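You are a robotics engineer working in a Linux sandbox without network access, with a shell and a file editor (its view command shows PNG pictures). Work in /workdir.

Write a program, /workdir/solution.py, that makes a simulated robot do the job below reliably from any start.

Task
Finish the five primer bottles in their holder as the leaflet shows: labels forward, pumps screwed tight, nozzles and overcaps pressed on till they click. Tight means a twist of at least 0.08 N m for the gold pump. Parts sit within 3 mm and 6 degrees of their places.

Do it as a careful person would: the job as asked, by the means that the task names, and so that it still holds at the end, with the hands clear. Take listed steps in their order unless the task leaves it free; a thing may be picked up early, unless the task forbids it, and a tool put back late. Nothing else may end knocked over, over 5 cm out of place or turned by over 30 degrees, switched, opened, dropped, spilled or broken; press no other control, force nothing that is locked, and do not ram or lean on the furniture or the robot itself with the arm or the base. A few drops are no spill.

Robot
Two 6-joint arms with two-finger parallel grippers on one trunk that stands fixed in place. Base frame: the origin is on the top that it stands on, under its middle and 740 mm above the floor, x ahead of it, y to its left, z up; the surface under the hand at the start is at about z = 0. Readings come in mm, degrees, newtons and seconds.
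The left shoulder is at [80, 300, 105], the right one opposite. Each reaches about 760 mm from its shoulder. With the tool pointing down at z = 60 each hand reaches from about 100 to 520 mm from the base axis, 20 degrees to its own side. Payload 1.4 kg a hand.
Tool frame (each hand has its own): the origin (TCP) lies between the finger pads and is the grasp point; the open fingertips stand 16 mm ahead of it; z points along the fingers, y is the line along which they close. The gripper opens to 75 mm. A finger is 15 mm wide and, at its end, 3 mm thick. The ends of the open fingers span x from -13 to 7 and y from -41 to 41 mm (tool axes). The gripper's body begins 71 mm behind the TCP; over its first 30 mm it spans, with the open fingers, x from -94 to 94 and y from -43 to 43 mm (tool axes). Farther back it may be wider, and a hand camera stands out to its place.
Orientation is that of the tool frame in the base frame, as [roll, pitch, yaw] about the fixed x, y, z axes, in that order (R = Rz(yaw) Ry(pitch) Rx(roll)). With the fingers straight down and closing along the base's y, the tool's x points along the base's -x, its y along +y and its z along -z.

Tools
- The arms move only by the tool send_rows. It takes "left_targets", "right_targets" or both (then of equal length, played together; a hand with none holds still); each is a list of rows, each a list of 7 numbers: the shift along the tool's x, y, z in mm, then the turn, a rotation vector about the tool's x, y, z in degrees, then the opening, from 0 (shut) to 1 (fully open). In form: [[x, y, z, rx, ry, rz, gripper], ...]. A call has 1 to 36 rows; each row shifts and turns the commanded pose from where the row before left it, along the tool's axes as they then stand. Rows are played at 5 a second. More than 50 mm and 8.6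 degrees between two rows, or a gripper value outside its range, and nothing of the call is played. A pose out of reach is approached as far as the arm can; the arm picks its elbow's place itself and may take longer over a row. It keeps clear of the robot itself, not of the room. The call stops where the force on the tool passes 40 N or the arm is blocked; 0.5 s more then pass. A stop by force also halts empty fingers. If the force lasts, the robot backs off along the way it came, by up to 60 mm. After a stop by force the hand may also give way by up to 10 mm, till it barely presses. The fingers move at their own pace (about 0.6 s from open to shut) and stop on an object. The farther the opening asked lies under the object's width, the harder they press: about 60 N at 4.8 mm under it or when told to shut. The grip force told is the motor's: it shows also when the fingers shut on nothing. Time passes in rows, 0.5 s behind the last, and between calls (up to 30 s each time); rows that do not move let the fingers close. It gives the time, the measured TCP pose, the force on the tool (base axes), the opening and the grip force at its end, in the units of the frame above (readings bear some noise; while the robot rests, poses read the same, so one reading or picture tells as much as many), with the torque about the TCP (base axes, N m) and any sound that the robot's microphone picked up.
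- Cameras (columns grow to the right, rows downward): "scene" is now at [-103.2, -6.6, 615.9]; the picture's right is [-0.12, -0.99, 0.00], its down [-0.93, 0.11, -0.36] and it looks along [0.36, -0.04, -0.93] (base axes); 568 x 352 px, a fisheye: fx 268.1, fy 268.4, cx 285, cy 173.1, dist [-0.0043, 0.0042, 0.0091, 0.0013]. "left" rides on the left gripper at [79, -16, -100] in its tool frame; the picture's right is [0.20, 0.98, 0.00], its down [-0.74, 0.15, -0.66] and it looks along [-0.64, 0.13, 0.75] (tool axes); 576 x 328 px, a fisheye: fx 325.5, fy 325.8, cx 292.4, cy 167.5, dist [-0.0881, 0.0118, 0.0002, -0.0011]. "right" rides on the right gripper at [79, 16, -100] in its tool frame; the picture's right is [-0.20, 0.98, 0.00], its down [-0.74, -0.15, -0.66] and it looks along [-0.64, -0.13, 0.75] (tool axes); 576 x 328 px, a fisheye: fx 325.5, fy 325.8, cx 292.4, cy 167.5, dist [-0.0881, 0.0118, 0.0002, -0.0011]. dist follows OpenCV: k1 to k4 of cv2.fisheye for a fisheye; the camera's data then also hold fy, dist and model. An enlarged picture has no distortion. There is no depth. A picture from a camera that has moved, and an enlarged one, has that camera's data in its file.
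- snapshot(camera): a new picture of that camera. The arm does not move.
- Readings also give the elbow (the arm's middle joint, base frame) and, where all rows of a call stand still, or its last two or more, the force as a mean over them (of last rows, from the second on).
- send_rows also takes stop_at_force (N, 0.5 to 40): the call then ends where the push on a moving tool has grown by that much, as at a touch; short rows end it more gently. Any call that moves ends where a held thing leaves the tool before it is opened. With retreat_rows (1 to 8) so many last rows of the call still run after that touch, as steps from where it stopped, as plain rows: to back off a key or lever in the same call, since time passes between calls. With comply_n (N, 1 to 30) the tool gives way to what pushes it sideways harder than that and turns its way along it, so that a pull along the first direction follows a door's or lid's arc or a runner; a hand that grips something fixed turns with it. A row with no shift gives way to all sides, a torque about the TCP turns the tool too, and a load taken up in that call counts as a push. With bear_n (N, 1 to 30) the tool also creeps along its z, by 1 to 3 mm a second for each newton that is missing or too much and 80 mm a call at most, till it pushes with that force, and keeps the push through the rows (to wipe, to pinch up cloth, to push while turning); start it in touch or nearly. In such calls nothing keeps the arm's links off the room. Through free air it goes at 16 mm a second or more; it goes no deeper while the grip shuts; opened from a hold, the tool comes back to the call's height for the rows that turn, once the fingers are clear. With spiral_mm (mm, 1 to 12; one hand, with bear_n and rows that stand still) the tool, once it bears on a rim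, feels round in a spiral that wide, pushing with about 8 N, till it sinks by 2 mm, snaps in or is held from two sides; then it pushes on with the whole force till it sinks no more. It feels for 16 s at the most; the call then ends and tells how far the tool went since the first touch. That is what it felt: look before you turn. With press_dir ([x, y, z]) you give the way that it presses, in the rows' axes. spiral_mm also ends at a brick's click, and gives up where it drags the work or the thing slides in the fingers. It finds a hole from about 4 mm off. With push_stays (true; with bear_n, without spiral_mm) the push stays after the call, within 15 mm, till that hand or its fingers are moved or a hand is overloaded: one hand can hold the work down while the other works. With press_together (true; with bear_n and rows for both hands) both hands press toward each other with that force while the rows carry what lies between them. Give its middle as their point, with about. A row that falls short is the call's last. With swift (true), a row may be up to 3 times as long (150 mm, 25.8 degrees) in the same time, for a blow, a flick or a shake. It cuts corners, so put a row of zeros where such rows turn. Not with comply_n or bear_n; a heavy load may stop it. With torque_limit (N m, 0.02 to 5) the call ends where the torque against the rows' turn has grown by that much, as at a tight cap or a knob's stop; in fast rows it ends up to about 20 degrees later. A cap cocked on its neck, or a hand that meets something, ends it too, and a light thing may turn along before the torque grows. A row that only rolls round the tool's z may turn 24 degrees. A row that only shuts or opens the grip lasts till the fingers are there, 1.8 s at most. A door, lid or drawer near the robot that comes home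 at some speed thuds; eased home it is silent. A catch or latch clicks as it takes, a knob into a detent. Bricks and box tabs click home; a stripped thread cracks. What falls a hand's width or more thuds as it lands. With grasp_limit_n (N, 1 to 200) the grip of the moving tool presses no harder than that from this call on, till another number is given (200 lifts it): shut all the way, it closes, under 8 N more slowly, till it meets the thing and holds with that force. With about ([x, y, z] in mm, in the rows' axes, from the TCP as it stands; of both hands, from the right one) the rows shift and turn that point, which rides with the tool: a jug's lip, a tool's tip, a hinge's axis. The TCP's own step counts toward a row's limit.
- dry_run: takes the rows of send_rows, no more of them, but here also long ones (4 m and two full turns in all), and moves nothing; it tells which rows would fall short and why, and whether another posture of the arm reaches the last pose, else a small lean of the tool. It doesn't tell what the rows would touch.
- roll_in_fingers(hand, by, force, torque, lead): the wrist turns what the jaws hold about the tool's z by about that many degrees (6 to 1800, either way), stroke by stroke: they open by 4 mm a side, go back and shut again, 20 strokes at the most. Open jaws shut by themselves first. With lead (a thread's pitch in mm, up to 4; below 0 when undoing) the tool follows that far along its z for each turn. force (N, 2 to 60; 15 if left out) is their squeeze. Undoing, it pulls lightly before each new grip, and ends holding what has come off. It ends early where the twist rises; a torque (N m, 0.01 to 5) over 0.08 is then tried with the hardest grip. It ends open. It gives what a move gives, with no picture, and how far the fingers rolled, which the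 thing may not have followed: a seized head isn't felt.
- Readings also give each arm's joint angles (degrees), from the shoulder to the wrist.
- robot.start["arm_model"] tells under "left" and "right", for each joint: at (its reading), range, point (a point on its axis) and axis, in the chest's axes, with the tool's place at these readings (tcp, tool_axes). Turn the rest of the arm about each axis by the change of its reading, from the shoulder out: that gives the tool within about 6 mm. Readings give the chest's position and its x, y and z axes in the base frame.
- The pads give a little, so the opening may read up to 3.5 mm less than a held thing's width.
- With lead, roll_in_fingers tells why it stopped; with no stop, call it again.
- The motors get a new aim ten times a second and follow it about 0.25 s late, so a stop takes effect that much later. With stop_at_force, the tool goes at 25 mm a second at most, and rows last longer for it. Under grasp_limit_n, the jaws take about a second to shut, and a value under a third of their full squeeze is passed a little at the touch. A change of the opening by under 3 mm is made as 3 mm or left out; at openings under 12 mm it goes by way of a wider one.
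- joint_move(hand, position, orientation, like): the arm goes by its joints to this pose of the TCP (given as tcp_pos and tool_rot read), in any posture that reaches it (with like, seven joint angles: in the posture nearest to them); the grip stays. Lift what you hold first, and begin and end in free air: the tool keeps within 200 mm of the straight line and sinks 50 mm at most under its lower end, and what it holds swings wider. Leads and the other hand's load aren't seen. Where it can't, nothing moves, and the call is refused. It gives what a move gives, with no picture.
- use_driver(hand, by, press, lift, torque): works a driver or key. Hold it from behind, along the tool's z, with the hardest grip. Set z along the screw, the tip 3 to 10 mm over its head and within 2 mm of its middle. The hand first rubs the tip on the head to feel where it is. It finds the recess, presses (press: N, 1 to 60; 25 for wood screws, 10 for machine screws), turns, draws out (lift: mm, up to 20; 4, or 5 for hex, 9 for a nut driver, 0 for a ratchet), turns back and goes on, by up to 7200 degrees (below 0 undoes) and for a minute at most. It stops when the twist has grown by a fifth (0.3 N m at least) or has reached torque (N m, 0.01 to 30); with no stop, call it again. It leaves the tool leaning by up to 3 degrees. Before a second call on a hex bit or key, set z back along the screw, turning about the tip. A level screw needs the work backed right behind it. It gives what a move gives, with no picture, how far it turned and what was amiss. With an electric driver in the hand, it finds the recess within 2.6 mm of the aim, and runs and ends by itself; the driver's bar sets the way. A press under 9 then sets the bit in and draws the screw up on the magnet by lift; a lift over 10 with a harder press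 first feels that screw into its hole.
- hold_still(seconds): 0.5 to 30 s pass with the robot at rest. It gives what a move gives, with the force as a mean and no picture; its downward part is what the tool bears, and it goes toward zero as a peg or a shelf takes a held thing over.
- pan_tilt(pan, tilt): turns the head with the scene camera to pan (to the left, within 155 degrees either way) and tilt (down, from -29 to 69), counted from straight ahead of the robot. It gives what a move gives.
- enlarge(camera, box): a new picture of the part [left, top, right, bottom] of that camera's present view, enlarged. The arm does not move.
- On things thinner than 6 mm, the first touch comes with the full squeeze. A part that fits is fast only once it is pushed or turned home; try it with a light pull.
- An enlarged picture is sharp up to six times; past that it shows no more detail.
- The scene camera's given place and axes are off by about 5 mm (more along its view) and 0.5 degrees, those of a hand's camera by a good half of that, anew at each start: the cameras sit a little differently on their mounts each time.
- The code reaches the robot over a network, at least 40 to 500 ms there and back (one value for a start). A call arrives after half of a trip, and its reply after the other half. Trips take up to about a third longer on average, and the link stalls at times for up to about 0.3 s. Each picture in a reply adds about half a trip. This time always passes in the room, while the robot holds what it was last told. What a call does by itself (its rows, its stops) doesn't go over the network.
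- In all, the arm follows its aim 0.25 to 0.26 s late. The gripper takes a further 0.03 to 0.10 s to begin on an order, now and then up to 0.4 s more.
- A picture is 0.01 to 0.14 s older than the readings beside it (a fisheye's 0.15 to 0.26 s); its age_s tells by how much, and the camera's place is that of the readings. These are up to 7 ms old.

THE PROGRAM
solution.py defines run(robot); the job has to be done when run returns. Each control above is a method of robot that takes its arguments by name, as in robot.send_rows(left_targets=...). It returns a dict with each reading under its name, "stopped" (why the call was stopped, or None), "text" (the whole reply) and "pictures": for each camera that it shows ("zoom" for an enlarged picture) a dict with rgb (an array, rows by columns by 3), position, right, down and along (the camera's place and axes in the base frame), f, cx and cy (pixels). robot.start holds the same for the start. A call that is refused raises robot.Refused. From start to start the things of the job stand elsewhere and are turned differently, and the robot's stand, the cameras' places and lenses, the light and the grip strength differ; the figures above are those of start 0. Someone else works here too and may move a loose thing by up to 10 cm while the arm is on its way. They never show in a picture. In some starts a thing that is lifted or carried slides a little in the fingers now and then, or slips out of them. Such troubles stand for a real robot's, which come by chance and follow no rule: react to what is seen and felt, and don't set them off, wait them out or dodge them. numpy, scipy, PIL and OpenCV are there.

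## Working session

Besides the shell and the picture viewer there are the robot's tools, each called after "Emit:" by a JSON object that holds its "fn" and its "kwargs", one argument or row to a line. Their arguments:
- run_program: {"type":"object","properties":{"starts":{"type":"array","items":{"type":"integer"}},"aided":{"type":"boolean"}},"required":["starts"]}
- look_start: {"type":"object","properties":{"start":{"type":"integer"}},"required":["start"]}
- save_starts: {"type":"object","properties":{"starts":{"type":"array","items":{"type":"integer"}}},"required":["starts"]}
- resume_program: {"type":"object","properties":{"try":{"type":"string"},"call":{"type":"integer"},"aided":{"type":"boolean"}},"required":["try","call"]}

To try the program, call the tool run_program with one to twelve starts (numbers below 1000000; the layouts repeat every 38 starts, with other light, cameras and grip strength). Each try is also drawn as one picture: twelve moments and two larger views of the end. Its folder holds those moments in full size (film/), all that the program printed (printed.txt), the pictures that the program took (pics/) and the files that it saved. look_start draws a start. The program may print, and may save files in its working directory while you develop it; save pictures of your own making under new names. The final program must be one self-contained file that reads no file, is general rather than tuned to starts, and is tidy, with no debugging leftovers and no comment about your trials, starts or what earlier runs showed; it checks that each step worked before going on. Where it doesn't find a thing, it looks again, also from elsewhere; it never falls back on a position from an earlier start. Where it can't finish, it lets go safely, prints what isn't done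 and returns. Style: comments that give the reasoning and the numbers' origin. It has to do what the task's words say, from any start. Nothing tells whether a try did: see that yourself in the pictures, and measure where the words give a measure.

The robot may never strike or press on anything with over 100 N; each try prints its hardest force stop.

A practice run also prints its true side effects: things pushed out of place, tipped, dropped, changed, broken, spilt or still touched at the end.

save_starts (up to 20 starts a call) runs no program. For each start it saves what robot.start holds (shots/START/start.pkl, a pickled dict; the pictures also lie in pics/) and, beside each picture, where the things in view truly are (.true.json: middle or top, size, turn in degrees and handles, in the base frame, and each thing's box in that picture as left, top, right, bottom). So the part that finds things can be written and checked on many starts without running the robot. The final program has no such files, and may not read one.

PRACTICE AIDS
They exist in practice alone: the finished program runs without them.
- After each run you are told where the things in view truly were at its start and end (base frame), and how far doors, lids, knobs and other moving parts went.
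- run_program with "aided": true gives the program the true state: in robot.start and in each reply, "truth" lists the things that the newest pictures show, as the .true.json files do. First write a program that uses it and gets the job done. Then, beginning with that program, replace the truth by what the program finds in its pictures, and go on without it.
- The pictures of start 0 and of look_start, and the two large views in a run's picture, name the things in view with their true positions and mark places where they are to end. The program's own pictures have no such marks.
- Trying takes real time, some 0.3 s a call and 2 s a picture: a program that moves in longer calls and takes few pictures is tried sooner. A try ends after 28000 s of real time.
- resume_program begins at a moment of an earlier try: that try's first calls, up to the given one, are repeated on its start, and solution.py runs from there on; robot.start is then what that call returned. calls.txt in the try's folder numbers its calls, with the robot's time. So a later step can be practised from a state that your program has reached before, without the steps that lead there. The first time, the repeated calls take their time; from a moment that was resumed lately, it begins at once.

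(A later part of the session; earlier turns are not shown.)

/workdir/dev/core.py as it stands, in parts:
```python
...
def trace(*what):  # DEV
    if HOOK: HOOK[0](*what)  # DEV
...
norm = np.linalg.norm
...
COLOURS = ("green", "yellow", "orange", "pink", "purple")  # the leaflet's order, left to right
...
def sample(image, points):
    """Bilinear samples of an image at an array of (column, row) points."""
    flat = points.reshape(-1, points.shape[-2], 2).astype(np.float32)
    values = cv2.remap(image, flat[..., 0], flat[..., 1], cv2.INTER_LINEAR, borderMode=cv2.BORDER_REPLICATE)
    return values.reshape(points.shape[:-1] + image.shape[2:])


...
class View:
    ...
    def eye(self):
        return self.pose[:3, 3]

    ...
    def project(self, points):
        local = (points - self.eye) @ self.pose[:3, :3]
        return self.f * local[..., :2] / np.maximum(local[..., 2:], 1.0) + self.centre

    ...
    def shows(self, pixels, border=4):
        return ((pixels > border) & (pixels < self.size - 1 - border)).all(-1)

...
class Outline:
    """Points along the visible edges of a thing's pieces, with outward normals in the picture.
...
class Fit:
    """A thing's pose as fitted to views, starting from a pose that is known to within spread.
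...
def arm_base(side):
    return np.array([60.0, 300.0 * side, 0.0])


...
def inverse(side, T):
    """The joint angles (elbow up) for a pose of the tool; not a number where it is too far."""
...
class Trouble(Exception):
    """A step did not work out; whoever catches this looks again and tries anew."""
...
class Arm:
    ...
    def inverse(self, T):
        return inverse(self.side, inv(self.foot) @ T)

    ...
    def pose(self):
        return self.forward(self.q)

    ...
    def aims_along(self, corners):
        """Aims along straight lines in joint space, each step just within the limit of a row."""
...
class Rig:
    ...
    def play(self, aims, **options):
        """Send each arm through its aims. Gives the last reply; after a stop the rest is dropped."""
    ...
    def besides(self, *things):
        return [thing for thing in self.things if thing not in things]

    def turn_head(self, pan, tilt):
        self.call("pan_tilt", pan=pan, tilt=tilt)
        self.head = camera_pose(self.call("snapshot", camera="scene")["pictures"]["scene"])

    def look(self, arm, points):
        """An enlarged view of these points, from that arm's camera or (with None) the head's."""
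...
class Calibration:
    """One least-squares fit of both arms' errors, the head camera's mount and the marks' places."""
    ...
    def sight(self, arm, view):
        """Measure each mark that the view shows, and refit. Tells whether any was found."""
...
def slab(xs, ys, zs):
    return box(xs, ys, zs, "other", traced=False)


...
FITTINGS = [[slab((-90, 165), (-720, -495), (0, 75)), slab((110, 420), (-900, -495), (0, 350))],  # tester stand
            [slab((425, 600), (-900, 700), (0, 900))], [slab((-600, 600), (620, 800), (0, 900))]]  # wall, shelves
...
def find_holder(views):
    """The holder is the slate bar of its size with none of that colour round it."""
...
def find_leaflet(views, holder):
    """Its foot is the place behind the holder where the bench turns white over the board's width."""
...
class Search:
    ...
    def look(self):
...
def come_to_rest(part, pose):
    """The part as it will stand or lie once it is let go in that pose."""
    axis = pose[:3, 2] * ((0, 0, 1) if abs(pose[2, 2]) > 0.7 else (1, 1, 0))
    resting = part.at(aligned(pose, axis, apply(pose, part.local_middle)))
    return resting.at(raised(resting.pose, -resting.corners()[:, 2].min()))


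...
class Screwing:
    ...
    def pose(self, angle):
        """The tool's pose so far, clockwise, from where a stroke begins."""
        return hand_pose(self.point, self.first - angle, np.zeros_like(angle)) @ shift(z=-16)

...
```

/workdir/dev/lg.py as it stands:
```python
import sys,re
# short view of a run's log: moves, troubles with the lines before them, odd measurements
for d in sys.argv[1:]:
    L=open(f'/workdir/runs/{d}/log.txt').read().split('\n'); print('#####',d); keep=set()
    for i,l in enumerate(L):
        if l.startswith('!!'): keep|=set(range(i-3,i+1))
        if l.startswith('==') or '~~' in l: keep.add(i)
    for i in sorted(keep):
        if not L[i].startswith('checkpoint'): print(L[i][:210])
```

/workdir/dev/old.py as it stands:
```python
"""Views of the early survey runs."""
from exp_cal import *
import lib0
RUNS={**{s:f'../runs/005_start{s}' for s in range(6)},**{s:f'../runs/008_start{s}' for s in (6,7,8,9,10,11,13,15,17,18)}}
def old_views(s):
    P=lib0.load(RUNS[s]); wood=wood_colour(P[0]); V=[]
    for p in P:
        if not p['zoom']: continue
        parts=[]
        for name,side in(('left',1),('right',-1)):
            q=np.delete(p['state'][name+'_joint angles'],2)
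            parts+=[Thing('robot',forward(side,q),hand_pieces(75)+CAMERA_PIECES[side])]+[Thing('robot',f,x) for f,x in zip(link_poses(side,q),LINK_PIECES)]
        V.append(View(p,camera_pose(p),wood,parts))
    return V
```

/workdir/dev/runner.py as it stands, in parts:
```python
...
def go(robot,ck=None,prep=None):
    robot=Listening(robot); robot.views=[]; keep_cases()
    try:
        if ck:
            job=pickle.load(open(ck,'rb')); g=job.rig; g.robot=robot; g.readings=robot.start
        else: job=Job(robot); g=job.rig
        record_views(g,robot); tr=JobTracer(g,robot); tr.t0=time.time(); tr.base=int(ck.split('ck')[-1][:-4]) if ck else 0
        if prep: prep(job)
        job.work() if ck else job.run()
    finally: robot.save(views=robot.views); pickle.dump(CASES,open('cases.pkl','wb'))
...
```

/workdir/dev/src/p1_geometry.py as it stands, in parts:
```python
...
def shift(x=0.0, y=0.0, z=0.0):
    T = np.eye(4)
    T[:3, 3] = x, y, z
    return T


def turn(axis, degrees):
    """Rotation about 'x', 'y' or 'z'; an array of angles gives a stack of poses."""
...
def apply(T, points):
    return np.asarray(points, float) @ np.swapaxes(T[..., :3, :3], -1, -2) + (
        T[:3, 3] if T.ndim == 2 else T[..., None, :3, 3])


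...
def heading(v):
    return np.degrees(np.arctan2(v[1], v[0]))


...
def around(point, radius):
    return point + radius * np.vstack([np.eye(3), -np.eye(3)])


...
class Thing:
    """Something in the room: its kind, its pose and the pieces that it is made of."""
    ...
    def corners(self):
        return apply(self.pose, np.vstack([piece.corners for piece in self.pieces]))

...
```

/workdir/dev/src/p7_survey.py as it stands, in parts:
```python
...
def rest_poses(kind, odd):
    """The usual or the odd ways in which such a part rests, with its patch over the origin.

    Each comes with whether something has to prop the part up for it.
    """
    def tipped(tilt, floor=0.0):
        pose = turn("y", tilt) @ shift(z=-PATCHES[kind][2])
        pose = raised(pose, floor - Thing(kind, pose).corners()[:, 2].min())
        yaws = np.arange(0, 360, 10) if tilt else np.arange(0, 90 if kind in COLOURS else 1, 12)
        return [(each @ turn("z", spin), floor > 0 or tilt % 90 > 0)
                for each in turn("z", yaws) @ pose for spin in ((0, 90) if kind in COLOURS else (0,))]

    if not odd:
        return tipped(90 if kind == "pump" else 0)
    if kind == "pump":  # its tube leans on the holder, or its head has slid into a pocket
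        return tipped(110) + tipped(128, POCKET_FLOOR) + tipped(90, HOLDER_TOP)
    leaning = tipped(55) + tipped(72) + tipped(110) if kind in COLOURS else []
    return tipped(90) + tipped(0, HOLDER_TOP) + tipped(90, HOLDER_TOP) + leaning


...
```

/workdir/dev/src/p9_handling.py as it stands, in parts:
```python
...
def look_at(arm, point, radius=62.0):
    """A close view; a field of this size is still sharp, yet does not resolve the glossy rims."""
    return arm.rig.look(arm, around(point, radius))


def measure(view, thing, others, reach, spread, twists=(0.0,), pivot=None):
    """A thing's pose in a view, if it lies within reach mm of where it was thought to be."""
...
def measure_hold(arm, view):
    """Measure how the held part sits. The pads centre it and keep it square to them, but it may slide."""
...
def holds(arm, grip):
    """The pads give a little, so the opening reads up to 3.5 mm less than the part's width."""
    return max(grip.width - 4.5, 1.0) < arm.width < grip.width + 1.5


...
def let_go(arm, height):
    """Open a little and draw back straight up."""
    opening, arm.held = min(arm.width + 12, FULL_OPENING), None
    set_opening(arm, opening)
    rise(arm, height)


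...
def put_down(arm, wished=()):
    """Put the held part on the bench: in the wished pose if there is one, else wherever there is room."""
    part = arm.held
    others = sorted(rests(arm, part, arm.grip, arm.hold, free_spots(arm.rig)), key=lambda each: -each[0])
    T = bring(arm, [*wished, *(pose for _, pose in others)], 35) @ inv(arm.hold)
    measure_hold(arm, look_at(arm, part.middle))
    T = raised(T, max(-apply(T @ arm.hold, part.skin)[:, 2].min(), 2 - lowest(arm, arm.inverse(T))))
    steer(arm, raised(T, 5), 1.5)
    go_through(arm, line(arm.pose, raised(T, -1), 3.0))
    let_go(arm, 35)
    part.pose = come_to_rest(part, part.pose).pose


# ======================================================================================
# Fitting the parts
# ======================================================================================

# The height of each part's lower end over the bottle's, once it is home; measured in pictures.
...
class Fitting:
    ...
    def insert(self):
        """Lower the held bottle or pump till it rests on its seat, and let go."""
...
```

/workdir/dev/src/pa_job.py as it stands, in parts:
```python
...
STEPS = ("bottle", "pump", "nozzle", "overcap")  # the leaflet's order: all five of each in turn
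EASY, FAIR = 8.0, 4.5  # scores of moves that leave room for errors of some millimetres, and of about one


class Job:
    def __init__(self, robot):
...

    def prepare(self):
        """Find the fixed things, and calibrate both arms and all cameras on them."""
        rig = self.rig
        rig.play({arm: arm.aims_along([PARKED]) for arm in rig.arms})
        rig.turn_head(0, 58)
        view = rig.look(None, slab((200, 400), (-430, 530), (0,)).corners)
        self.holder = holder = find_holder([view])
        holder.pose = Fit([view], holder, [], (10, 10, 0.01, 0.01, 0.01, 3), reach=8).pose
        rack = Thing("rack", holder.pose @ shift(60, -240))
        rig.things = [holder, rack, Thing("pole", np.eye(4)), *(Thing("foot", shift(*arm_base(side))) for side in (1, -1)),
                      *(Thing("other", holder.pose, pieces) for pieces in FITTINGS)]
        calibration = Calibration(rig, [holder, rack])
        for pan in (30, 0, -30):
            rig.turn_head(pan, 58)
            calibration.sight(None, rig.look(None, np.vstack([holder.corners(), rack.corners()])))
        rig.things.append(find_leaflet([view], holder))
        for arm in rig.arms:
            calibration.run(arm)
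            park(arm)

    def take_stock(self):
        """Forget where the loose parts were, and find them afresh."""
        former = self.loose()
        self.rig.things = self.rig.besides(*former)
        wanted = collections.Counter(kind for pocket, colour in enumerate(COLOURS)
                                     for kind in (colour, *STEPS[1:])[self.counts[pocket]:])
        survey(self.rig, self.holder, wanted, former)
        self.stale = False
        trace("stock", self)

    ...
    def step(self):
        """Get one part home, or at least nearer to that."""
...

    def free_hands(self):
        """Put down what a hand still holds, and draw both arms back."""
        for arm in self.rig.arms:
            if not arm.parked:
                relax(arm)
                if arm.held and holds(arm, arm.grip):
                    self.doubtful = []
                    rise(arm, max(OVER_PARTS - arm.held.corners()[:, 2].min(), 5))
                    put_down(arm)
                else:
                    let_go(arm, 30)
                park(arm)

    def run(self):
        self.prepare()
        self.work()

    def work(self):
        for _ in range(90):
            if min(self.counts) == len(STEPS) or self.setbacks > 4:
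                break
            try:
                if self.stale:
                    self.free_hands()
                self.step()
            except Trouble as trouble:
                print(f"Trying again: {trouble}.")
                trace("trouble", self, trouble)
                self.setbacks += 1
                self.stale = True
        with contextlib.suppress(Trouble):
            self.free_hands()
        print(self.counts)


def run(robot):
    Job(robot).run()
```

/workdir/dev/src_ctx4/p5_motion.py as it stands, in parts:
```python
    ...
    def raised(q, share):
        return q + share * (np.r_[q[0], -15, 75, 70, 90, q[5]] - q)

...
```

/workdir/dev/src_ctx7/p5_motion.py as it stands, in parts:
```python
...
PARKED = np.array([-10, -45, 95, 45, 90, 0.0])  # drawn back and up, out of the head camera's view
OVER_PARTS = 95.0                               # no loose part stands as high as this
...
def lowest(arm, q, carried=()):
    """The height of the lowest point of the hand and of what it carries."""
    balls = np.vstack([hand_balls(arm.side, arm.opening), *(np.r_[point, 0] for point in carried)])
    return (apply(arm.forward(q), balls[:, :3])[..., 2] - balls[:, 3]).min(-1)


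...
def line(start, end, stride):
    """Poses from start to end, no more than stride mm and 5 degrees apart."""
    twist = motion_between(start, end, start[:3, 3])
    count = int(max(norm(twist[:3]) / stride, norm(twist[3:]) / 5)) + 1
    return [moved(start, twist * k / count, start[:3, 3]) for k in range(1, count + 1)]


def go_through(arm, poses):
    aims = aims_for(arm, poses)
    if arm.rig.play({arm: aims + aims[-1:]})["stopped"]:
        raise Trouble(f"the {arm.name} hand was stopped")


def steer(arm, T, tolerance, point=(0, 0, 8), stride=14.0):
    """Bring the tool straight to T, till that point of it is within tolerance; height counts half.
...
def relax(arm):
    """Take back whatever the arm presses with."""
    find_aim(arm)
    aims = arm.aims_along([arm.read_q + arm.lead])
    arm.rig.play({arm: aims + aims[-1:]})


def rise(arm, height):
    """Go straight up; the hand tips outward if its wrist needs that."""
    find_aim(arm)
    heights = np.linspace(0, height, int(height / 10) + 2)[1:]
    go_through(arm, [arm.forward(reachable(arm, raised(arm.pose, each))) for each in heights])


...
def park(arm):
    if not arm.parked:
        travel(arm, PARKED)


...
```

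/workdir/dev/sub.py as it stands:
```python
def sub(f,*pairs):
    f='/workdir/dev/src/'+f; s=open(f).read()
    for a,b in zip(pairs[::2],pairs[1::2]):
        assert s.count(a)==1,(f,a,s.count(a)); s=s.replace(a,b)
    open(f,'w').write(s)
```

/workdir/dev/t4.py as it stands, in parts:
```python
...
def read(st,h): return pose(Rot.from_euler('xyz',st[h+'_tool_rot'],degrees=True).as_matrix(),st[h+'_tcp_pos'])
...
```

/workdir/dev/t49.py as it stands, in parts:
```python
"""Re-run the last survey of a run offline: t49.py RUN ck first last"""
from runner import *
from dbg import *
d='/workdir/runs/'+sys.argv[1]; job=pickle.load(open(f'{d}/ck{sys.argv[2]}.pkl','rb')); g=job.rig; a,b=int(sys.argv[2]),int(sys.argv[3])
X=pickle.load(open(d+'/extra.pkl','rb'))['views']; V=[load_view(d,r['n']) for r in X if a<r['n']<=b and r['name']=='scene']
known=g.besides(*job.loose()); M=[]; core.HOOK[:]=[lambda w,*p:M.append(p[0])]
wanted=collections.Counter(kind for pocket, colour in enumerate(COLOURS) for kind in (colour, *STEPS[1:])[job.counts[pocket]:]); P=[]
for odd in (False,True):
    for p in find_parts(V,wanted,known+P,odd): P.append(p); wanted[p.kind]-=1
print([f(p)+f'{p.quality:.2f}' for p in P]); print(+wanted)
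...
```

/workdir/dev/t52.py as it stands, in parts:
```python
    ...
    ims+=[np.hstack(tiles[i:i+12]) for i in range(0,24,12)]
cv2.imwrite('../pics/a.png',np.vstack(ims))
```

```bash
cd /workdir/dev; python - <<'E'
from sub import sub
sub('p7_survey.py','''    leaning = tipped(55) + tipped(72) + tipped(110) if kind in COLOURS else []
''','''    if kind == "overcap":  # it is too wide to stay on the holder's ledge
        return tipped(90)
    leaning = tipped(55) + tipped(72) + tipped(110) if kind in COLOURS else []
''')
E
python build.py; for a in "030_start38 460 496" "030_start41 421 437" "030_start45 545 570"; do ( time python t49.py $a ) 2>&1 | grep -v '^$\|user\|sys' | cut -c1-700; done;  python t24.py 2 4 6 | cut -c1-250
```

```text
['nozzle(149,76,7|0)1.00', 'nozzle(434,74,7|0)1.00', 'nozzle(449,289,7|180)1.00', 'orange(269,270,38|0)0.95', 'yellow(422,206,38|0)0.95', 'nozzle(212,307,7|0)0.95', 'pump(450,-151,12|90)0.94', 'pump(148,-193,12|90)0.93', 'pump(238,-295,13|90)0.93', 'pump(526,-297,12|90)0.92', 'purple(416,-68,38|0)0.90', 'pink(209,175,38|0)0.86', 'overcap(232,13,15|0)0.83', 'overcap(155,-92,15|180)0.82', 'overcap(196,-30,15|0)0.80', 'pump(128,287,12|90)0.74', 'nozzle(237,384,8|90)0.98', 'green(331,-186,17|89)0.90', 'overcap(333,169,13|90)0.83']
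Counter({'overcap': 1})
rejected ['overcap(304,294,15|0)0.56', 'overcap(327,163,15|0)0.46', 'overcap(327,163,15|0)0.43', 'overcap(305,290,15|0)0.29', 'overcap(306,-209,15|0)0.24', 'overcap(253,11,15|0)0.22', 'overcap(253,17,15|0)0.21', 'overcap(464,-72,15|0)0.20', 'overcap(336,-491,15|0)0.15', 'overcap(300,-195,15|0)0.13', 'overcap(126,263,15|0)0.10', 'overcap(253,6,15|0)0.09', 'overcap(120,261,15|0)0.08', 'overcap(244,193,15|0)0.06', 'overcap(268,-509,15|0)0.00', 'overcap(327,163,15|0)0.46', 'overcap(327,163,15|0)0.43', 'overcap(306,-209,15|0)0.24', 'overcap(254,11,15|0)0.22', 'overcap(253,12,15|0)0.19', 'overcap(336,-491,15|0)0.15', 'overcap(300,-195,15|0)0.13', 'overcap(126,263,15|0)0.10', 'overcap(253,6,15|0)0.
real	0m24.472s
['nozzle(160,155,7|180)1.00', 'nozzle(440,108,7|0)1.00', 'nozzle(151,56,7|0)1.00', 'nozzle(442,332,7|0)0.98', 'orange(207,132,38|0)0.96', 'pump(432,-267,12|90)0.96', 'pump(281,-203,12|90)0.94', 'pink(386,474,38|0)0.94', 'green(208,-16,38|0)0.93', 'pump(108,-157,12|90)0.93', 'pump(504,-72,12|90)0.93', 'yellow(299,419,38|0)0.92', 'pump(226,350,12|90)0.91', 'overcap(446,225,15|180)0.89', 'overcap(134,-218,15|0)0.85', 'overcap(393,-11,15|0)0.84', 'nozzle(248,-290,7|0)0.82', 'overcap(148,-121,15|0)0.82', 'purple(287,350,38|0)0.78', 'overcap(419,-77,13|90)0.88']
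Counter()
rejected []
real	0m9.179s
['nozzle(424,263,7|0)1.00', 'nozzle(337,291,7|180)1.00', 'nozzle(389,-13,7|0)1.00', 'pink(275,233,38|0)0.99', 'pump(359,-59,12|90)0.98', 'yellow(433,-92,38|0)0.95', 'pump(497,-407,12|90)0.95', 'orange(150,90,38|0)0.95', 'pump(397,-410,12|90)0.94', 'overcap(358,31,15|0)0.88', 'overcap(419,194,15|180)0.88', 'nozzle(84,36,7|0)0.87', 'overcap(155,314,15|0)0.87', 'overcap(373,-149,15|0)0.86', 'purple(430,61,38|0)0.85', 'pump(76,21,12|90)0.84', 'pump(303,-115,12|90)0.84', 'nozzle(211,285,7|0)0.83', 'overcap(218,-170,15|0)0.81', 'green(371,373,17|92)0.92']
Counter()
rejected []
real	0m10.299s
2 18s 17 [] low ['noz(350,-45)0.65'] miss ['ove(134,-428)'] rej ['pum(335,-132)0.63', 'pum(335,-132)0.63'] odd []
4 13s 19 [] low ['pum(403,290)0.66'] miss ['pin(28,477)'] rej ['noz(482,338)0.53', 'noz(332,478)0.52'] odd []
6 11s 20 ['nozzle'] low ['noz(490,252)0.66'] miss [] rej ['pin(357,308)0.57', 'noz(351,437)0.47'] odd [('pum(246,5)', np.float64(-0.64), np.float64(0.9))]
```

```bash
cd /workdir/dev; cat > t53.py <<'E'
from old import *
ims=[]
for s in RUNS:
    V=old_views(s); H=find_holder(V); v=max(V,key=lambda v:len(Outline(v,H,[]).pixels)); fit=Fit([v],H,[],[10,10,.01,.01,.01,3],reach=8); H.pose=fit.pose
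    Lf=find_leaflet(V,H); y,z=np.meshgrid(np.linspace(210,-210,420),np.linspace(150,0,150)); P=apply(Lf.pose@turn('y',30),np.stack([0*y,y,z],-1))
    v=max(V,key=lambda v:v.shows(v.project(P)).mean()); im=sample(v.rgb,v.project(P)).astype(np.uint8)[...,::-1].copy(); cv2.putText(im,str(s),(3,14),0,.5,(0,0,255),2); ims.append(im)
    print(s,round(fit.score,2),round(fit.seen,2),(Lf.pose[:2,3]-H.pose[:2,3]).round(),end=' | ')
cv2.imwrite('../pics/a.png',np.vstack([np.hstack(ims[i:i+4]) for i in range(0,16,4)]))
E
python t53.py
```

```text
0 0.99 0.97 [220. -15.] | 1 0.25 0.96 [248.  69.] | 2 0.4 0.96 [244.  14.] | 3 0.29 0.97 [249.  -0.] | 4 0.95 0.9 [216. 110.] | 5 0.94 0.96 [245. -20.] | 6 0.88 0.97 [231.   2.] | 7 0.63 0.97 [243.  47.] | 8 0.6 0.96 [230.  -2.] | 9 0.94 0.97 [229. 137.] | 10 0.33 0.96 [248.  35.] | 11 0.21 0.94 [203.  43.] | 13 0.25 0.96 [246.  -2.] | 15 0.27 0.94 [242.  -3.] | 17 0.98 0.97 [236.  -5.] | 18 0.33 0.95 [247.   4.] | 
```

View /workdir/pics/a.png

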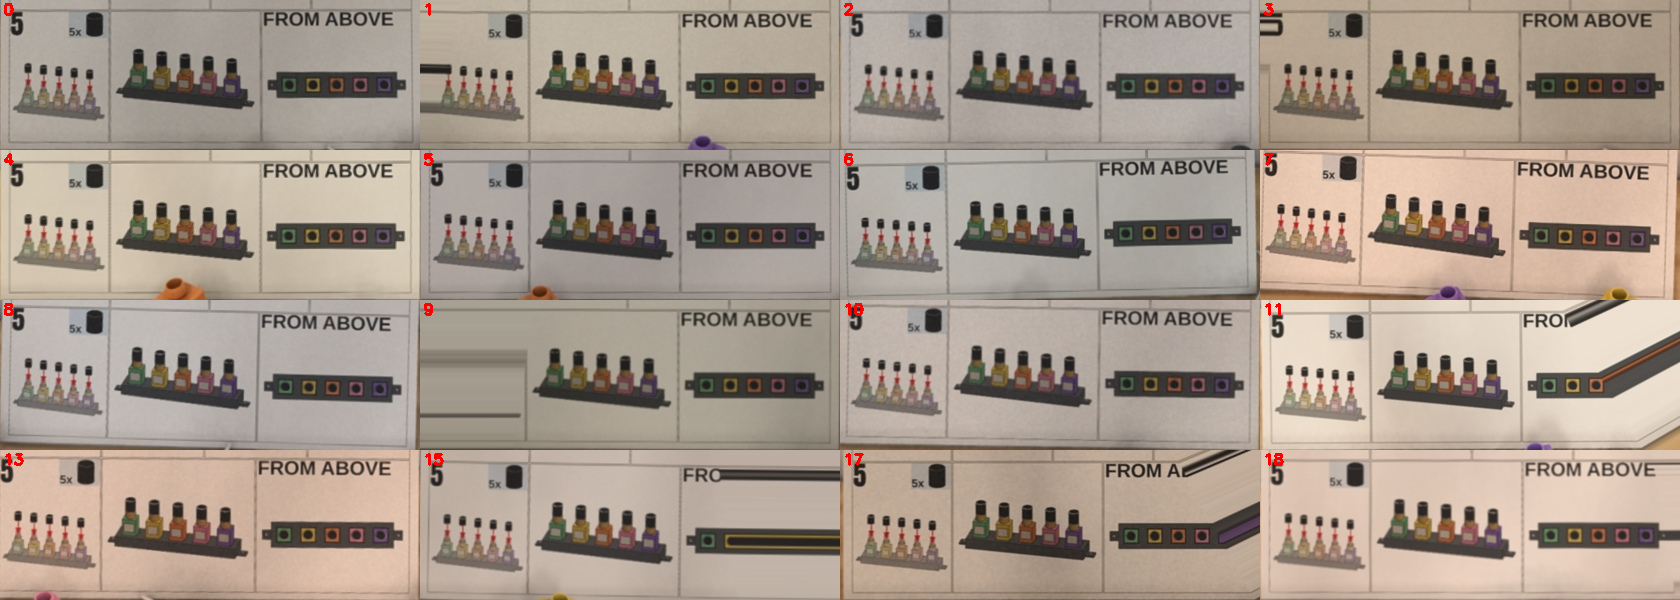

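```bash
cd /workdir/dev; python - <<'E'
from sub import sub
s=open('src/pa_job.py').read()
a=s.index('    def prepare(self):'); b=s.index('    def take_stock(self):')
s=s[:a]+'''    def find_fittings(self, pan, tilt):
        """Find the fixed things with the head turned so. Gives a calibration on them, or None."""
        rig = self.rig
        rig.head_error = np.eye(4)
        rig.turn_head(pan, tilt)
        view = rig.look(None, slab((200, 400), (-430, 530), (0,)).corners)
        self.holder = holder = find_holder([view])
        holder.pose = Fit([view], holder, [], (10, 10, 0.01, 0.01, 0.01, 3), reach=8).pose
        rack = Thing("rack", holder.pose @ shift(60, -240))  # the two are bolted down together
        rig.things = [holder, rack, Thing("pole", np.eye(4)), *(Thing("foot", shift(*arm_base(side))) for side in (1, -1)),
                      *(Thing("other", holder.pose, pieces) for pieces in FITTINGS)]
        calibration = Calibration(rig, [holder, rack])
        for pan in (30, 0, -30):
            rig.turn_head(pan, tilt)
            calibration.sight(None, rig.look(None, np.vstack([holder.corners(), rack.corners()])))
        rig.things.append(find_leaflet([view], holder))
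        return calibration if len(calibration.sightings) > 1 else None

    def prepare(self):
        """Find the fixed things, and calibrate both arms and all cameras on them."""
        self.rig.play({arm: arm.aims_along([PARKED]) for arm in self.rig.arms})
        calibration = self.find_fittings(0, 58) or self.find_fittings(20, 52) or self.find_fittings(-20, 64)
        if calibration is None:
            raise Trouble("the holder is not to be seen")
        for arm in self.rig.arms:
            calibration.run(arm)
            park(arm)

'''+s[b:]
a=s.index('    def free_hands(self):')
s=s[:a]+'''    def free_hands(self):
        """Put down what a hand still holds, and draw both arms back."""
        for arm in self.rig.arms:
            if not arm.parked:
                relax(arm)
                if arm.held and holds(arm, arm.grip):
                    self.doubtful = []
                    with contextlib.suppress(Trouble):
                        rise(arm, max(OVER_PARTS - arm.held.corners()[:, 2].min(), 5))
                    put_down(arm)
                else:
                    with contextlib.suppress(Trouble):
                        let_go(arm, 30)
                park(arm)

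    def work(self):
        for _ in range(MOST_STEPS):
            if min(self.counts) == len(STEPS) or self.setbacks > MOST_SETBACKS:
                return
            try:
                if self.stale:
                    self.free_hands()
                self.step()
            except Exception as trouble:  # whatever went wrong, the hands must not stay as they are
                print(f"Looking again, as {trouble}.")
                trace("trouble", self, trouble)
                self.setbacks += 1
                self.stale = True

    def looks_right(self, stack):
        """Whether the head's camera sees the bottle with its parts where it should stand."""
        for tilt in (55, 45):
            self.rig.turn_head(heading(stack.middle), tilt)
            with contextlib.suppress(Trouble):
                pose = measure(self.rig.look(None, around(stack.middle, 110)), stack, self.rig.besides(stack),
                               4, (2, 2, 2, 0.5, 0.5, 1))
                if norm(pose[:3, 3] - stack.pose[:3, 3]) < 7:
                    return True
        return False

    def report(self):
        faults = [f"the {colour} bottle is not in the holder" if count == 0 else f"the {colour} bottle has no {STEPS[count]}"
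                  for colour, count in zip(COLOURS, self.counts) if count < len(STEPS)]
        faults += [f"the {colour} bottle does not look right" for colour, stack in zip(COLOURS, self.stacks)
                   if stack and not self.looks_right(stack)]
        faults += [f"the {arm.name} hand is not clear" for arm in self.rig.arms if not arm.parked]
        print("Not done: " + "; ".join(faults) + "." if faults else "All five bottles are finished.")

    def run(self):
        try:
            self.prepare()
        except Trouble as trouble:
            print(f"Cannot begin, as {trouble}.")
        else:
            self.work()
        self.wind_up()

    def wind_up(self):
        for _ in range(3):
            with contextlib.suppress(Trouble):
                self.free_hands()
        self.report()


def run(robot):
    Job(robot).run()
'''
s=s.replace('''and of about one
''','''and of about one
MOST_STEPS = 120       # twenty are needed if no part has to be put aside or turned over
MOST_SETBACKS = 5      # in a row, with no part gone home in between
''')
open('src/pa_job.py','w').write(s)
sub('p9_handling.py','''    measure_hold(arm, look_at(arm, part.middle))
    T = raised(T, max(-apply(T @ arm.hold, part.skin)[:, 2].min(), 2 - lowest(arm, arm.inverse(T))))
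    steer(arm, raised(T, 5), 1.5)
    go_through(arm, line(arm.pose, raised(T, -1), 3.0))
    let_go(arm, 35)
    part.pose = come_to_rest(part, part.pose).pose
''','''    try:
        measure_hold(arm, look_at(arm, part.middle))
    finally:  # a part that cannot be made out is lowered all the same, by feel
        T = raised(T, max(-apply(T @ arm.hold, part.skin)[:, 2].min(), 2 - lowest(arm, arm.inverse(T))))
        try:
            steer(arm, raised(T, 5), 1.5)
            go_through(arm, line(arm.pose, raised(T, -1), 3.0))
        except Blocked:
            relax(arm)
        let_go(arm, 35)
    part.pose = come_to_rest(part, part.pose).pose
''')
E
sed -i 's/job.work() if ck else job.run()/(job.work(),job.wind_up()) if ck else job.run()/' runner.py; python build.py; sed -n '/^def relax/,/^def rise/p' src/p5_motion.py >/dev/null; cat > ../solution.py <<'E'
import sys; sys.path.insert(0,'/workdir/dev')
from runner import *
def run(robot): go(robot)
E
cp ../solution.py wrapper.py; time python plansim.py 2 11 2>&1 | tail -12 | cut -c1-400
```

```text
2 30s 1:pump(165,-97,12|90)->pump(150,0,12|90) r slant0 bank0 w25 s8.5 | 1:pump(291,-226,12|90)->mp(150,-30,12|90) r slant8 bank0 w4 s5.4 | 1:pump(153,-294,12|90)->mp(150,-30,12|90) r slant24 bank24 w4 s1.6 LOW
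11 56s 0:pink(154,283,38|0)->nk(285,-135,38|0) l slant37 bank0 w34 s1.0 | 1:pump(573,-20,12|90)->p(285,-135,12|90) r slant32 bank24 w4 s7.2 | 1:pump(335,-1,12|90)->mp(150,105,12|90) l slant37 bank36 w4 s3.0 LOW pump(150,105,12|90)l slant45 bank0 w25 s7.2 nozzle(245,23,7|0)r slant30 bank0 w16 s5.3 overcap(628,-13,15|0)r slant45 bank0 w25 s4.7
real	1m27.020s
user	1m19.770s
sys	0m0.343s
```

Emit:
{"fn": "run_program", "kwargs": {
  "starts": [2,3,6,11]
}}

```text
start 2: the program ran to its end; ended at 977 s after 639 calls; force stops 0; side effects: none; picture: runs/033_start2/film.png
truly, at the start (base frame, mm): green primer bottle middle [221.0, 301.0, 38.0], turned -141.0 degrees; yellow primer bottle middle [354.0, 171.0, 38.0], turned -74.0 degrees; orange primer bottle middle [169.0, 143.0, 38.0], turned -46.0 degrees; pink primer bottle middle [380.0, 93.0, 38.0], turned 50.0 degrees; purple primer bottle middle [168.0, 54.0, 38.0], turned 17.0 degrees; gold pump middle [171.0, -92.0, 12.0], turned 144.0 degrees; white nozzle middle [358.0, -38.0, 7.0], turned 173.0 degrees; round overcap middle [134.0, -428.0, 15.0], turned 128.0 degrees; gold pump middle [273.0, -452.0, 12.0], turned -38.0 degrees; white nozzle middle [473.0, -63.0, 7.0], turned -166.0 degrees; round overcap middle [514.0, -345.0, 15.0], turned 165.0 degrees; gold pump middle [160.0, -288.0, 12.0], turned 125.0 degrees; white nozzle middle [421.0, -144.0, 7.0], turned 167.0 degrees; round overcap middle [416.0, -188.0, 15.0], turned 153.0 degrees; gold pump middle [298.0, -218.0, 21.0], turned -153.0 degrees; round overcap middle [504.0, -217.0, 15.0], turned 91.0 degrees
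truly, at the end (base frame, mm): green primer bottle middle [301.0, 70.0, 44.0], turned 89.0 degrees; yellow primer bottle middle [301.0, 10.0, 44.0], turned -90.0 degrees; orange primer bottle middle [300.0, -50.0, 44.0], turned 90.0 degrees; pink primer bottle middle [301.0, -110.0, 44.0], turned 90.0 degrees; purple primer bottle middle [301.0, -170.0, 44.0], turned 90.0 degrees; gold pump middle [301.0, 70.0, 60.0], turned -176.0 degrees; white nozzle middle [358.0, -38.0, 7.0], turned 173.0 degrees; round overcap middle [134.0, -428.0, 15.0], turned 128.0 degrees; gold pump middle [301.0, -170.0, 60.0], turned -176.0 degrees; white nozzle middle [473.0, -63.0, 7.0], turned -166.0 degrees; round overcap middle [514.0, -345.0, 15.0], turned 165.0 degrees; gold pump middle [160.0, -288.0, 12.0], turned 125.0 degrees; white nozzle middle [421.0, -144.0, 7.0], turned 167.0 degrees; round overcap middle [416.0, -188.0, 15.0], turned 153.0 degrees; gold pump middle [301.0, 10.0, 60.0], turned 174.0 degrees; white nozzle middle [206.0, -166.0, 7.0], turned -8.0 degrees
Looking again, as the right hand has met something.
Looking again, as there is no clear way for the right arm.
Looking again, as there is no clear way for the right arm.
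Looking again, as there is no clear way for the right arm.
Looking again, as there is no clear way for the right arm.
Looking again, as there is no clear way for the right arm.
Not done: the green bottle has no nozzle; the yellow bottle has no nozzle; the orange bottle has no pump; the pink bottle has no pump; the purple bottle has no nozzle.

start 3: the program ran to its end; ended at 2258 s after 1308 calls; force stops 1, the hardest at 40 N; side effects: none; picture: runs/033_start3/film.png
truly, at the start (base frame, mm): green primer bottle middle [353.0, 171.0, 38.0], turned -96.0 degrees; yellow primer bottle middle [298.0, 418.0, 38.0], turned 23.0 degrees; orange primer bottle middle [253.0, 286.0, 38.0], turned 59.0 degrees; pink primer bottle middle [385.0, 474.0, 38.0], turned 74.0 degrees; purple primer bottle middle [287.0, 349.0, 38.0], turned 24.0 degrees; gold pump middle [111.0, -159.0, 12.0], turned -149.0 degrees; white nozzle middle [442.0, 332.0, 7.0], turned -26.0 degrees; round overcap middle [136.0, -220.0, 15.0], turned 128.0 degrees; gold pump middle [411.0, 98.0, 12.0], turned -89.0 degrees; round overcap middle [533.0, -178.0, 15.0], turned 44.0 degrees; gold pump middle [169.0, -47.0, 12.0], turned 115.0 degrees; round overcap middle [361.0, -350.0, 15.0], turned -160.0 degrees; gold pump middle [506.0, -72.0, 13.0], turned 82.0 degrees; round overcap middle [447.0, -26.0, 15.0], turned -116.0 degrees; gold pump middle [434.0, -267.0, 13.0], turned 48.0 degrees; white nozzle middle [404.0, 146.0, 7.0], turned -177.0 degrees
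truly, at the end (base frame, mm): green primer bottle middle [301.0, 219.0, 44.0], turned -90.0 degrees; yellow primer bottle middle [301.0, 160.0, 44.0], turned -90.0 degrees; orange primer bottle middle [301.0, 100.0, 44.0], turned -90.0 degrees; pink primer bottle middle [301.0, 40.0, 44.0], turned -90.0 degrees; purple primer bottle middle [227.0, -23.0, 27.0], turned -70.0 degrees; gold pump middle [301.0, 40.0, 60.0], turned -166.0 degrees; white nozzle middle [301.0, 219.0, 103.0], turned -104.0 degrees; round overcap middle [136.0, -220.0, 15.0], turned 128.0 degrees; gold pump middle [301.0, 219.0, 60.0], turned -148.0 degrees; white nozzle middle [301.0, 40.0, 103.0], turned 117.0 degrees; round overcap middle [533.0, -178.0, 15.0], turned 44.0 degrees; gold pump middle [301.0, 160.0, 60.0], turned 179.0 degrees; white nozzle middle [302.0, -20.0, 13.0], turned 166.0 degrees; round overcap middle [361.0, -350.0, 15.0], turned -160.0 degrees; gold pump middle [301.0, 100.0, 60.0], turned 159.0 degrees; round overcap middle [447.0, -26.0, 15.0], turned -116.0 degrees
Looking again, as the pump is not where it should be.
Looking again, as the pump is not where it should be.
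Looking again, as the pump is not where it should be.
Looking again, as the pump is not where it should be.
Looking again, as the pump is not where it should be.
Looking again, as the right arm was stopped on its way.
Looking again, as the nozzle did not snap on.
Looking again, as the nozzle is not where it should be.
Looking again, as the nozzle is not where it should be.
Looking again, as the nozzle is not where it should be.
Looking again, as the nozzle is not where it should be.
Looking again, as the nozzle is not where it should be.
Not done: the green bottle has no overcap; the yellow bottle has no overcap; the orange bottle has no overcap; the pink bottle has no overcap; the purple bottle has no nozzle; the purple bottle does not look right.

start 6: the program ran to its end; ended at 2844 s after 1738 calls; force stops 0; side effects: none; picture: runs/033_start6/film.png
truly, at the start (base frame, mm): green primer bottle middle [149.0, 142.0, 38.0], turned -10.0 degrees; yellow primer bottle middle [340.0, 408.0, 38.0], turned -92.0 degrees; orange primer bottle middle [319.0, 109.0, 38.0], turned -177.0 degrees; pink primer bottle middle [407.0, 65.0, 38.0], turned 4.0 degrees; purple primer bottle middle [356.0, 306.0, 38.0], turned 59.0 degrees; gold pump middle [360.0, -2.0, 12.0], turned -94.0 degrees; white nozzle middle [357.0, -109.0, 7.0], turned -56.0 degrees; round overcap middle [169.0, -4.0, 15.0], turned -136.0 degrees; gold pump middle [244.0, 7.0, 34.0], turned 175.0 degrees; round overcap middle [244.0, -271.0, 15.0], turned 170.0 degrees; gold pump middle [494.0, -192.0, 13.0], turned 12.0 degrees; white nozzle middle [455.0, -118.0, 7.0], turned 64.0 degrees; round overcap middle [10.0, -150.0, 15.0], turned 164.0 degrees; gold pump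 middle [407.0, -49.0, 12.0], turned 57.0 degrees; round overcap middle [361.0, -321.0, 15.0], turned -123.0 degrees; gold pump middle [447.0, -145.0, 12.0], turned 58.0 degrees
truly, at the end (base frame, mm): green primer bottle middle [251.0, 170.0, 44.0], turned -90.0 degrees; yellow primer bottle middle [252.0, 110.0, 44.0], turned 90.0 degrees; orange primer bottle middle [251.0, 50.0, 44.0], turned 90.0 degrees; pink primer bottle middle [251.0, -10.0, 44.0], turned -90.0 degrees; purple primer bottle middle [251.0, -69.0, 44.0], turned -90.0 degrees; gold pump middle [251.0, 170.0, 60.0], turned 19.0 degrees; round overcap middle [251.0, 170.0, 101.0], turned -129.0 degrees; gold pump middle [251.0, -10.0, 60.0], turned -98.0 degrees; round overcap middle [251.0, -10.0, 101.0], turned -75.0 degrees; gold pump middle [251.0, 50.0, 60.0], turned -175.0 degrees; white nozzle middle [251.0, -9.0, 103.0], turned 64.0 degrees; round overcap middle [251.0, 50.0, 101.0], turned -45.0 degrees; gold pump middle [251.0, -69.0, 60.0], turned -178.0 degrees; round overcap middle [251.0, -69.0, 101.0], turned -65.0 degrees; gold pump middle [252.0, 110.0, 60.0], turned -77.0 degrees; round overcap middle [252.0, 110.0, 101.0], turned 114.0 degrees
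Looking again, as the green cannot be brought there as it is held.
Looking again, as the green cannot be brought there as it is held.
Looking again, as the green cannot be brought there as it is held.
Looking again, as the pump is not where it should be.
Looking again, as the right hand has met something.
Looking again, as no overcap can be taken.
Looking again, as no overcap can be taken.
All five bottles are finished.

start 11: the program ran to its end; ended at 1685 s after 966 calls; force stops 0; side effects: none; picture: runs/033_start11/film.png
truly, at the start (base frame, mm): green primer bottle middle [317.0, 446.0, 38.0], turned 74.0 degrees; yellow primer bottle middle [192.0, 420.0, 38.0], turned 139.0 degrees; orange primer bottle middle [278.0, 552.0, 38.0], turned 38.0 degrees; pink primer bottle middle [157.0, 285.0, 38.0], turned 58.0 degrees; purple primer bottle middle [424.0, 161.0, 38.0], turned -161.0 degrees; gold pump middle [581.0, -22.0, 12.0], turned -105.0 degrees; white nozzle middle [371.0, 167.0, 7.0], turned 157.0 degrees; round overcap middle [104.0, -15.0, 15.0], turned -36.0 degrees; gold pump middle [99.0, -76.0, 12.0], turned 140.0 degrees; round overcap middle [202.0, -129.0, 15.0], turned 70.0 degrees; gold pump middle [341.0, -3.0, 12.0], turned 85.0 degrees; white nozzle middle [406.0, 4.0, 7.0], turned -90.0 degrees; round overcap middle [637.0, -16.0, 15.0], turned -132.0 degrees; gold pump middle [408.0, 209.0, 12.0], turned 75.0 degrees; round overcap middle [394.0, 81.0, 15.0], turned -7.0 degrees; gold pump middle [154.0, 105.0, 12.0], turned -174.0 degrees
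truly, at the end (base frame, mm): green primer bottle middle [302.0, 320.0, 44.0], turned 90.0 degrees; yellow primer bottle middle [302.0, 260.0, 44.0], turned 90.0 degrees; orange primer bottle middle [301.0, 199.0, 44.0], turned -90.0 degrees; pink primer bottle middle [301.0, 140.0, 44.0], turned -90.0 degrees; purple primer bottle middle [300.0, 81.0, 44.0], turned 90.0 degrees; gold pump middle [301.0, 140.0, 60.0], turned -178.0 degrees; white nozzle middle [301.0, 260.0, 103.0], turned 158.0 degrees; round overcap middle [301.0, 199.0, 101.0], turned 13.0 degrees; gold pump middle [300.0, 81.0, 60.0], turned 170.0 degrees; round overcap middle [300.0, 81.0, 101.0], turned 67.0 degrees; gold pump middle [302.0, 260.0, 60.0], turned -167.0 degrees; white nozzle middle [300.0, 81.0, 103.0], turned -95.0 degrees; round overcap middle [301.0, 140.0, 101.0], turned -92.0 degrees; gold pump middle [302.0, 320.0, 60.0], turned 142.0 degrees; round overcap middle [302.0, 260.0, 101.0], turned 74.0 degrees; gold pump middle [301.0, 199.0, 60.0], turned -159.0 degrees
All five bottles are finished.
```

```bash
cd /workdir/dev; python lg.py 033_start3 | grep -v "File " | sed -n '6,200p' | cut -c1-200
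```

```text
== [214 329s 278r] purple(284,351,38|0) l slant15 bank0 w34 s11.6 -> 4 [1, 1, 1, 1, 0]
== [245 376s 333r] pump(503,-71,12|90) r slant32 bank12 w25 s8.8 -> 2 [1, 1, 1, 1, 1]
  [246] measure pump score 0.57 seen 0.06 moved [-0.6 -2.   0.   0.  -0.   0.2]
  [246] measure pump score 0.60 seen 0.06 moved [-0.6 -2.1  0.   0.  -0.   0.2]
!! [246 376s 334r] the pump is not where it should be | stopped=None 2.42 times; it has an f, cx and cy of its own
== [269 407s 371r] pump(107,-157,12|90) r slant32 bank12 w25 s8.8 -> 3 [1, 1, 1, 1, 1]
== [343 557s 522r] pump(503,-71,12|90) r slant32 bank12 w25 s8.8 -> 2 [1, 1, 1, 2, 1]
  [344] measure pump score 0.00 seen 0.00 moved [ 0. -0.  0.  0. -0. -0.]
  [344] measure pump score 0.00 seen 0.00 moved [ 0. -0.  0.  0. -0. -0.]
!! [344 557s 523r] the pump is not where it should be | stopped=None 2.50 times; it has an f, cx and cy of its own
== [367 585s 553r] pump(431,-266,12|90) r slant32 bank12 w25 s10.9 -> 4 [1, 1, 1, 2, 1]
== [436 726s 706r] pump(503,-71,12|90) r slant32 bank12 w25 s8.8 -> 2 [1, 1, 1, 2, 2]
  [437] measure pump score 0.67 seen 0.06 moved [-0.5 -2.9  0.   0.  -0.   0. ]
  [437] measure pump score 0.67 seen 0.06 moved [-0.5 -3.   0.1  0.  -0.   0. ]
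!! [437 726s 708r] the pump is not where it should be | stopped=None 2.39 times; it has an f, cx and cy of its own
== [460 757s 737r] pump(407,99,12|90) l slant7 bank0 w25 s7.1 -> pump(150,120,12|90) [1, 1, 1, 2, 2]
== [481 789s 764r] pump(150,120,12|90) l slant22 bank0 w25 s9.4 -> 0 [1, 1, 1, 2, 2]
== [555 936s 885r] pump(503,-71,12|90) r slant32 bank12 w25 s8.8 -> 2 [2, 1, 1, 2, 2]
  [556] measure pump score 0.00 seen 0.00 moved [-2.3 -1.4  0.   0.  -0.  -2.7]
  [556] measure pump score 0.00 seen 0.00 moved [-2.4 -1.4  0.   0.  -0.  -2.8]
!! [556 936s 886r] the pump is not where it should be | stopped=None 2.48 times; it has an f, cx and cy of its own
== [579 970s 916r] pump(166,-46,12|90) l slant0 bank0 w25 s8.6 -> pump(150,120,12|90) [2, 1, 1, 2, 2]
== [600 1004s 942r] pump(150,120,12|90) l slant22 bank0 w25 s11.4 -> 1 [2, 1, 1, 2, 2]
== [667 1139s 1049r] pump(503,-71,12|90) r slant32 bank12 w25 s8.9 -> 2 [2, 2, 1, 2, 2]
  [668] measure pump score 0.00 seen 0.00 moved [-0.7 -2.2  0.  -0.   0.   0.3]
  [668] measure pump score 0.00 seen 0.00 moved [-0.7 -2.3  0.   0.  -0.   0.3]
!! [668 1139s 1050r] the pump is not where it should be | stopped=None 2.54 times; it has an f, cx and cy of its own
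== [691 1169s 1076r] pump(503,-71,12|90) r slant14 bank12 w25 s7.9 -> pump(150,-15,12|90) [2, 2, 1, 2, 2]
  [700] gripped width 23.8 force 28.1
  [702] hold pump score 0.92 seen 0.51 moved [ 0.4  0.1  0.  -0.   0.1  0.1]
  [704] ~~ send_rows stopped=stopped in row 14 (right hand): the force on the tool passed its limit at 40 N (the readings are from after the stop); the commanded pose is now the measured one stops so 
!! [704 1187s 1093r] the right arm was stopped on its way | stopped=stopped in row 14 (right hand): the force on the tool passed its limit at 40 N (the readings are from after the stop); the commanded
== [736 1228s 1130r] pump(149,-15,12|90) r slant30 bank0 w25 s11.4 -> 2 [2, 2, 1, 2, 2]
== [814 1380s 1248r] nozzle(439,333,7|0) l slant15 bank0 w16 s11.3 -> 0 [2, 2, 2, 2, 2]
== [839 1416s 1277r] nozzle(181,234,7|0) l slant0 bank0 w16 s11.2 -> 1 [3, 2, 2, 2, 2]
== [865 1452s 1308r] nozzle(400,147,7|0) l slant15 bank0 w16 s11.3 -> 2 [3, 3, 2, 2, 2]
== [899 1501s 1348r] nozzle(236,118,7|0) l slant8 bank0 w16 s11.2 -> 3 [3, 3, 3, 2, 2]
== [925 1540s 1393r] nozzle(192,49,6|0) l slant15 bank0 w16 s11.3 -> 4 [3, 3, 3, 3, 2]
  [950] hold nozzle score 0.93 seen 0.22 moved [-0.   0.   0.1 -0.  -0.2 -0. ]
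  [950] measure stack score 0.06 seen 0.39 moved [-0.2 -0.1  0.  -0.  -0.   0. ]
  [951] push aim -19 left -15.0 force 0.0 
!! [954 1579s 1438r] the nozzle did not snap on | stopped=None stops so far: 1, the hardest at 40 N
== [1011 1695s 1579r] nozzle(200,-20,8|90) l slant0 bank0 w16 s4.7 -> nozzle(150,45,8|90) [3, 3, 3, 3, 2]
  [1012] measure nozzle score 0.18 seen 1.00 moved [22.4 -3.1  0.   0.  -0.  -6.3]
  [1012] measure nozzle score 0.38 seen 1.00 moved [ 30.2 -23.    0.   -0.   -0.   -6.6]
!! [1012 1695s 1581r] the nozzle is not where it should be | stopped=None 2.45 times; it has an f, cx and cy of its own
== [1088 1849s 1789r] nozzle(204,-39,8|90) l slant45 bank0 w16 s9.8 -> 4 [3, 3, 3, 3, 2]
  [1089] measure nozzle score 0.09 seen 0.66 moved [  6.2 -46.5   0.4  -0.1  -0.    3.6]
  [1089] measure nozzle score 0.06 seen 1.00 moved [-0.  -1.6 -0.   0.   0.   2.6]
!! [1089 1849s 1790r] the nozzle is not where it should be | stopped=None 2.06 times; it has an f, cx and cy of its own
== [1170 2015s 2003r] nozzle(202,-37,8|90) r slant0 bank0 w16 s4.8 -> nozzle(225,-225,8|90) [3, 3, 3, 3, 2]
  [1171] measure nozzle score 0.13 seen 1.00 moved [ 0.2 -0.  -0.   0.   0.   0.4]
  [1171] measure nozzle score 0.54 seen 0.70 moved [11.3 38.2  0.1  0.  -0.   6.7]
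!! [1171 2015s 2004r] the nozzle is not where it should be | stopped=None 1.85 times; it has an f, cx and cy of its own
== [1212 2089s 2101r] nozzle(197,-28,8|90) l slant0 bank0 w16 s2.6 -> nozzle(150,90,8|90) [3, 3, 3, 3, 2]
  [1213] measure nozzle score 0.20 seen 1.00 moved [18.7 -5.   0.  -0.  -0.   3.1]
  [1213] measure nozzle score 0.40 seen 1.00 moved [37.7 -0.6  0.  -0.  -0.   4.4]
!! [1213 2089s 2102r] the nozzle is not where it should be | stopped=None 2.20 times; it has an f, cx and cy of its own
== [1284 2232s 2238r] nozzle(217,-52,8|90) l slant0 bank0 w16 s4.7 -> nozzle(150,-0,8|90) [3, 3, 3, 3, 2]
  [1285] measure nozzle score 0.21 seen 1.00 moved [-10.2  13.3   0.    0.   -0.    2.7]
  [1285] measure nozzle score 0.37 seen 1.00 moved [-11.4  19.2   0.    0.   -0.   -3.4]
!! [1285 2232s 2239r] the nozzle is not where it should be | stopped=None 2.39 times; it has an f, cx and cy of its own
```

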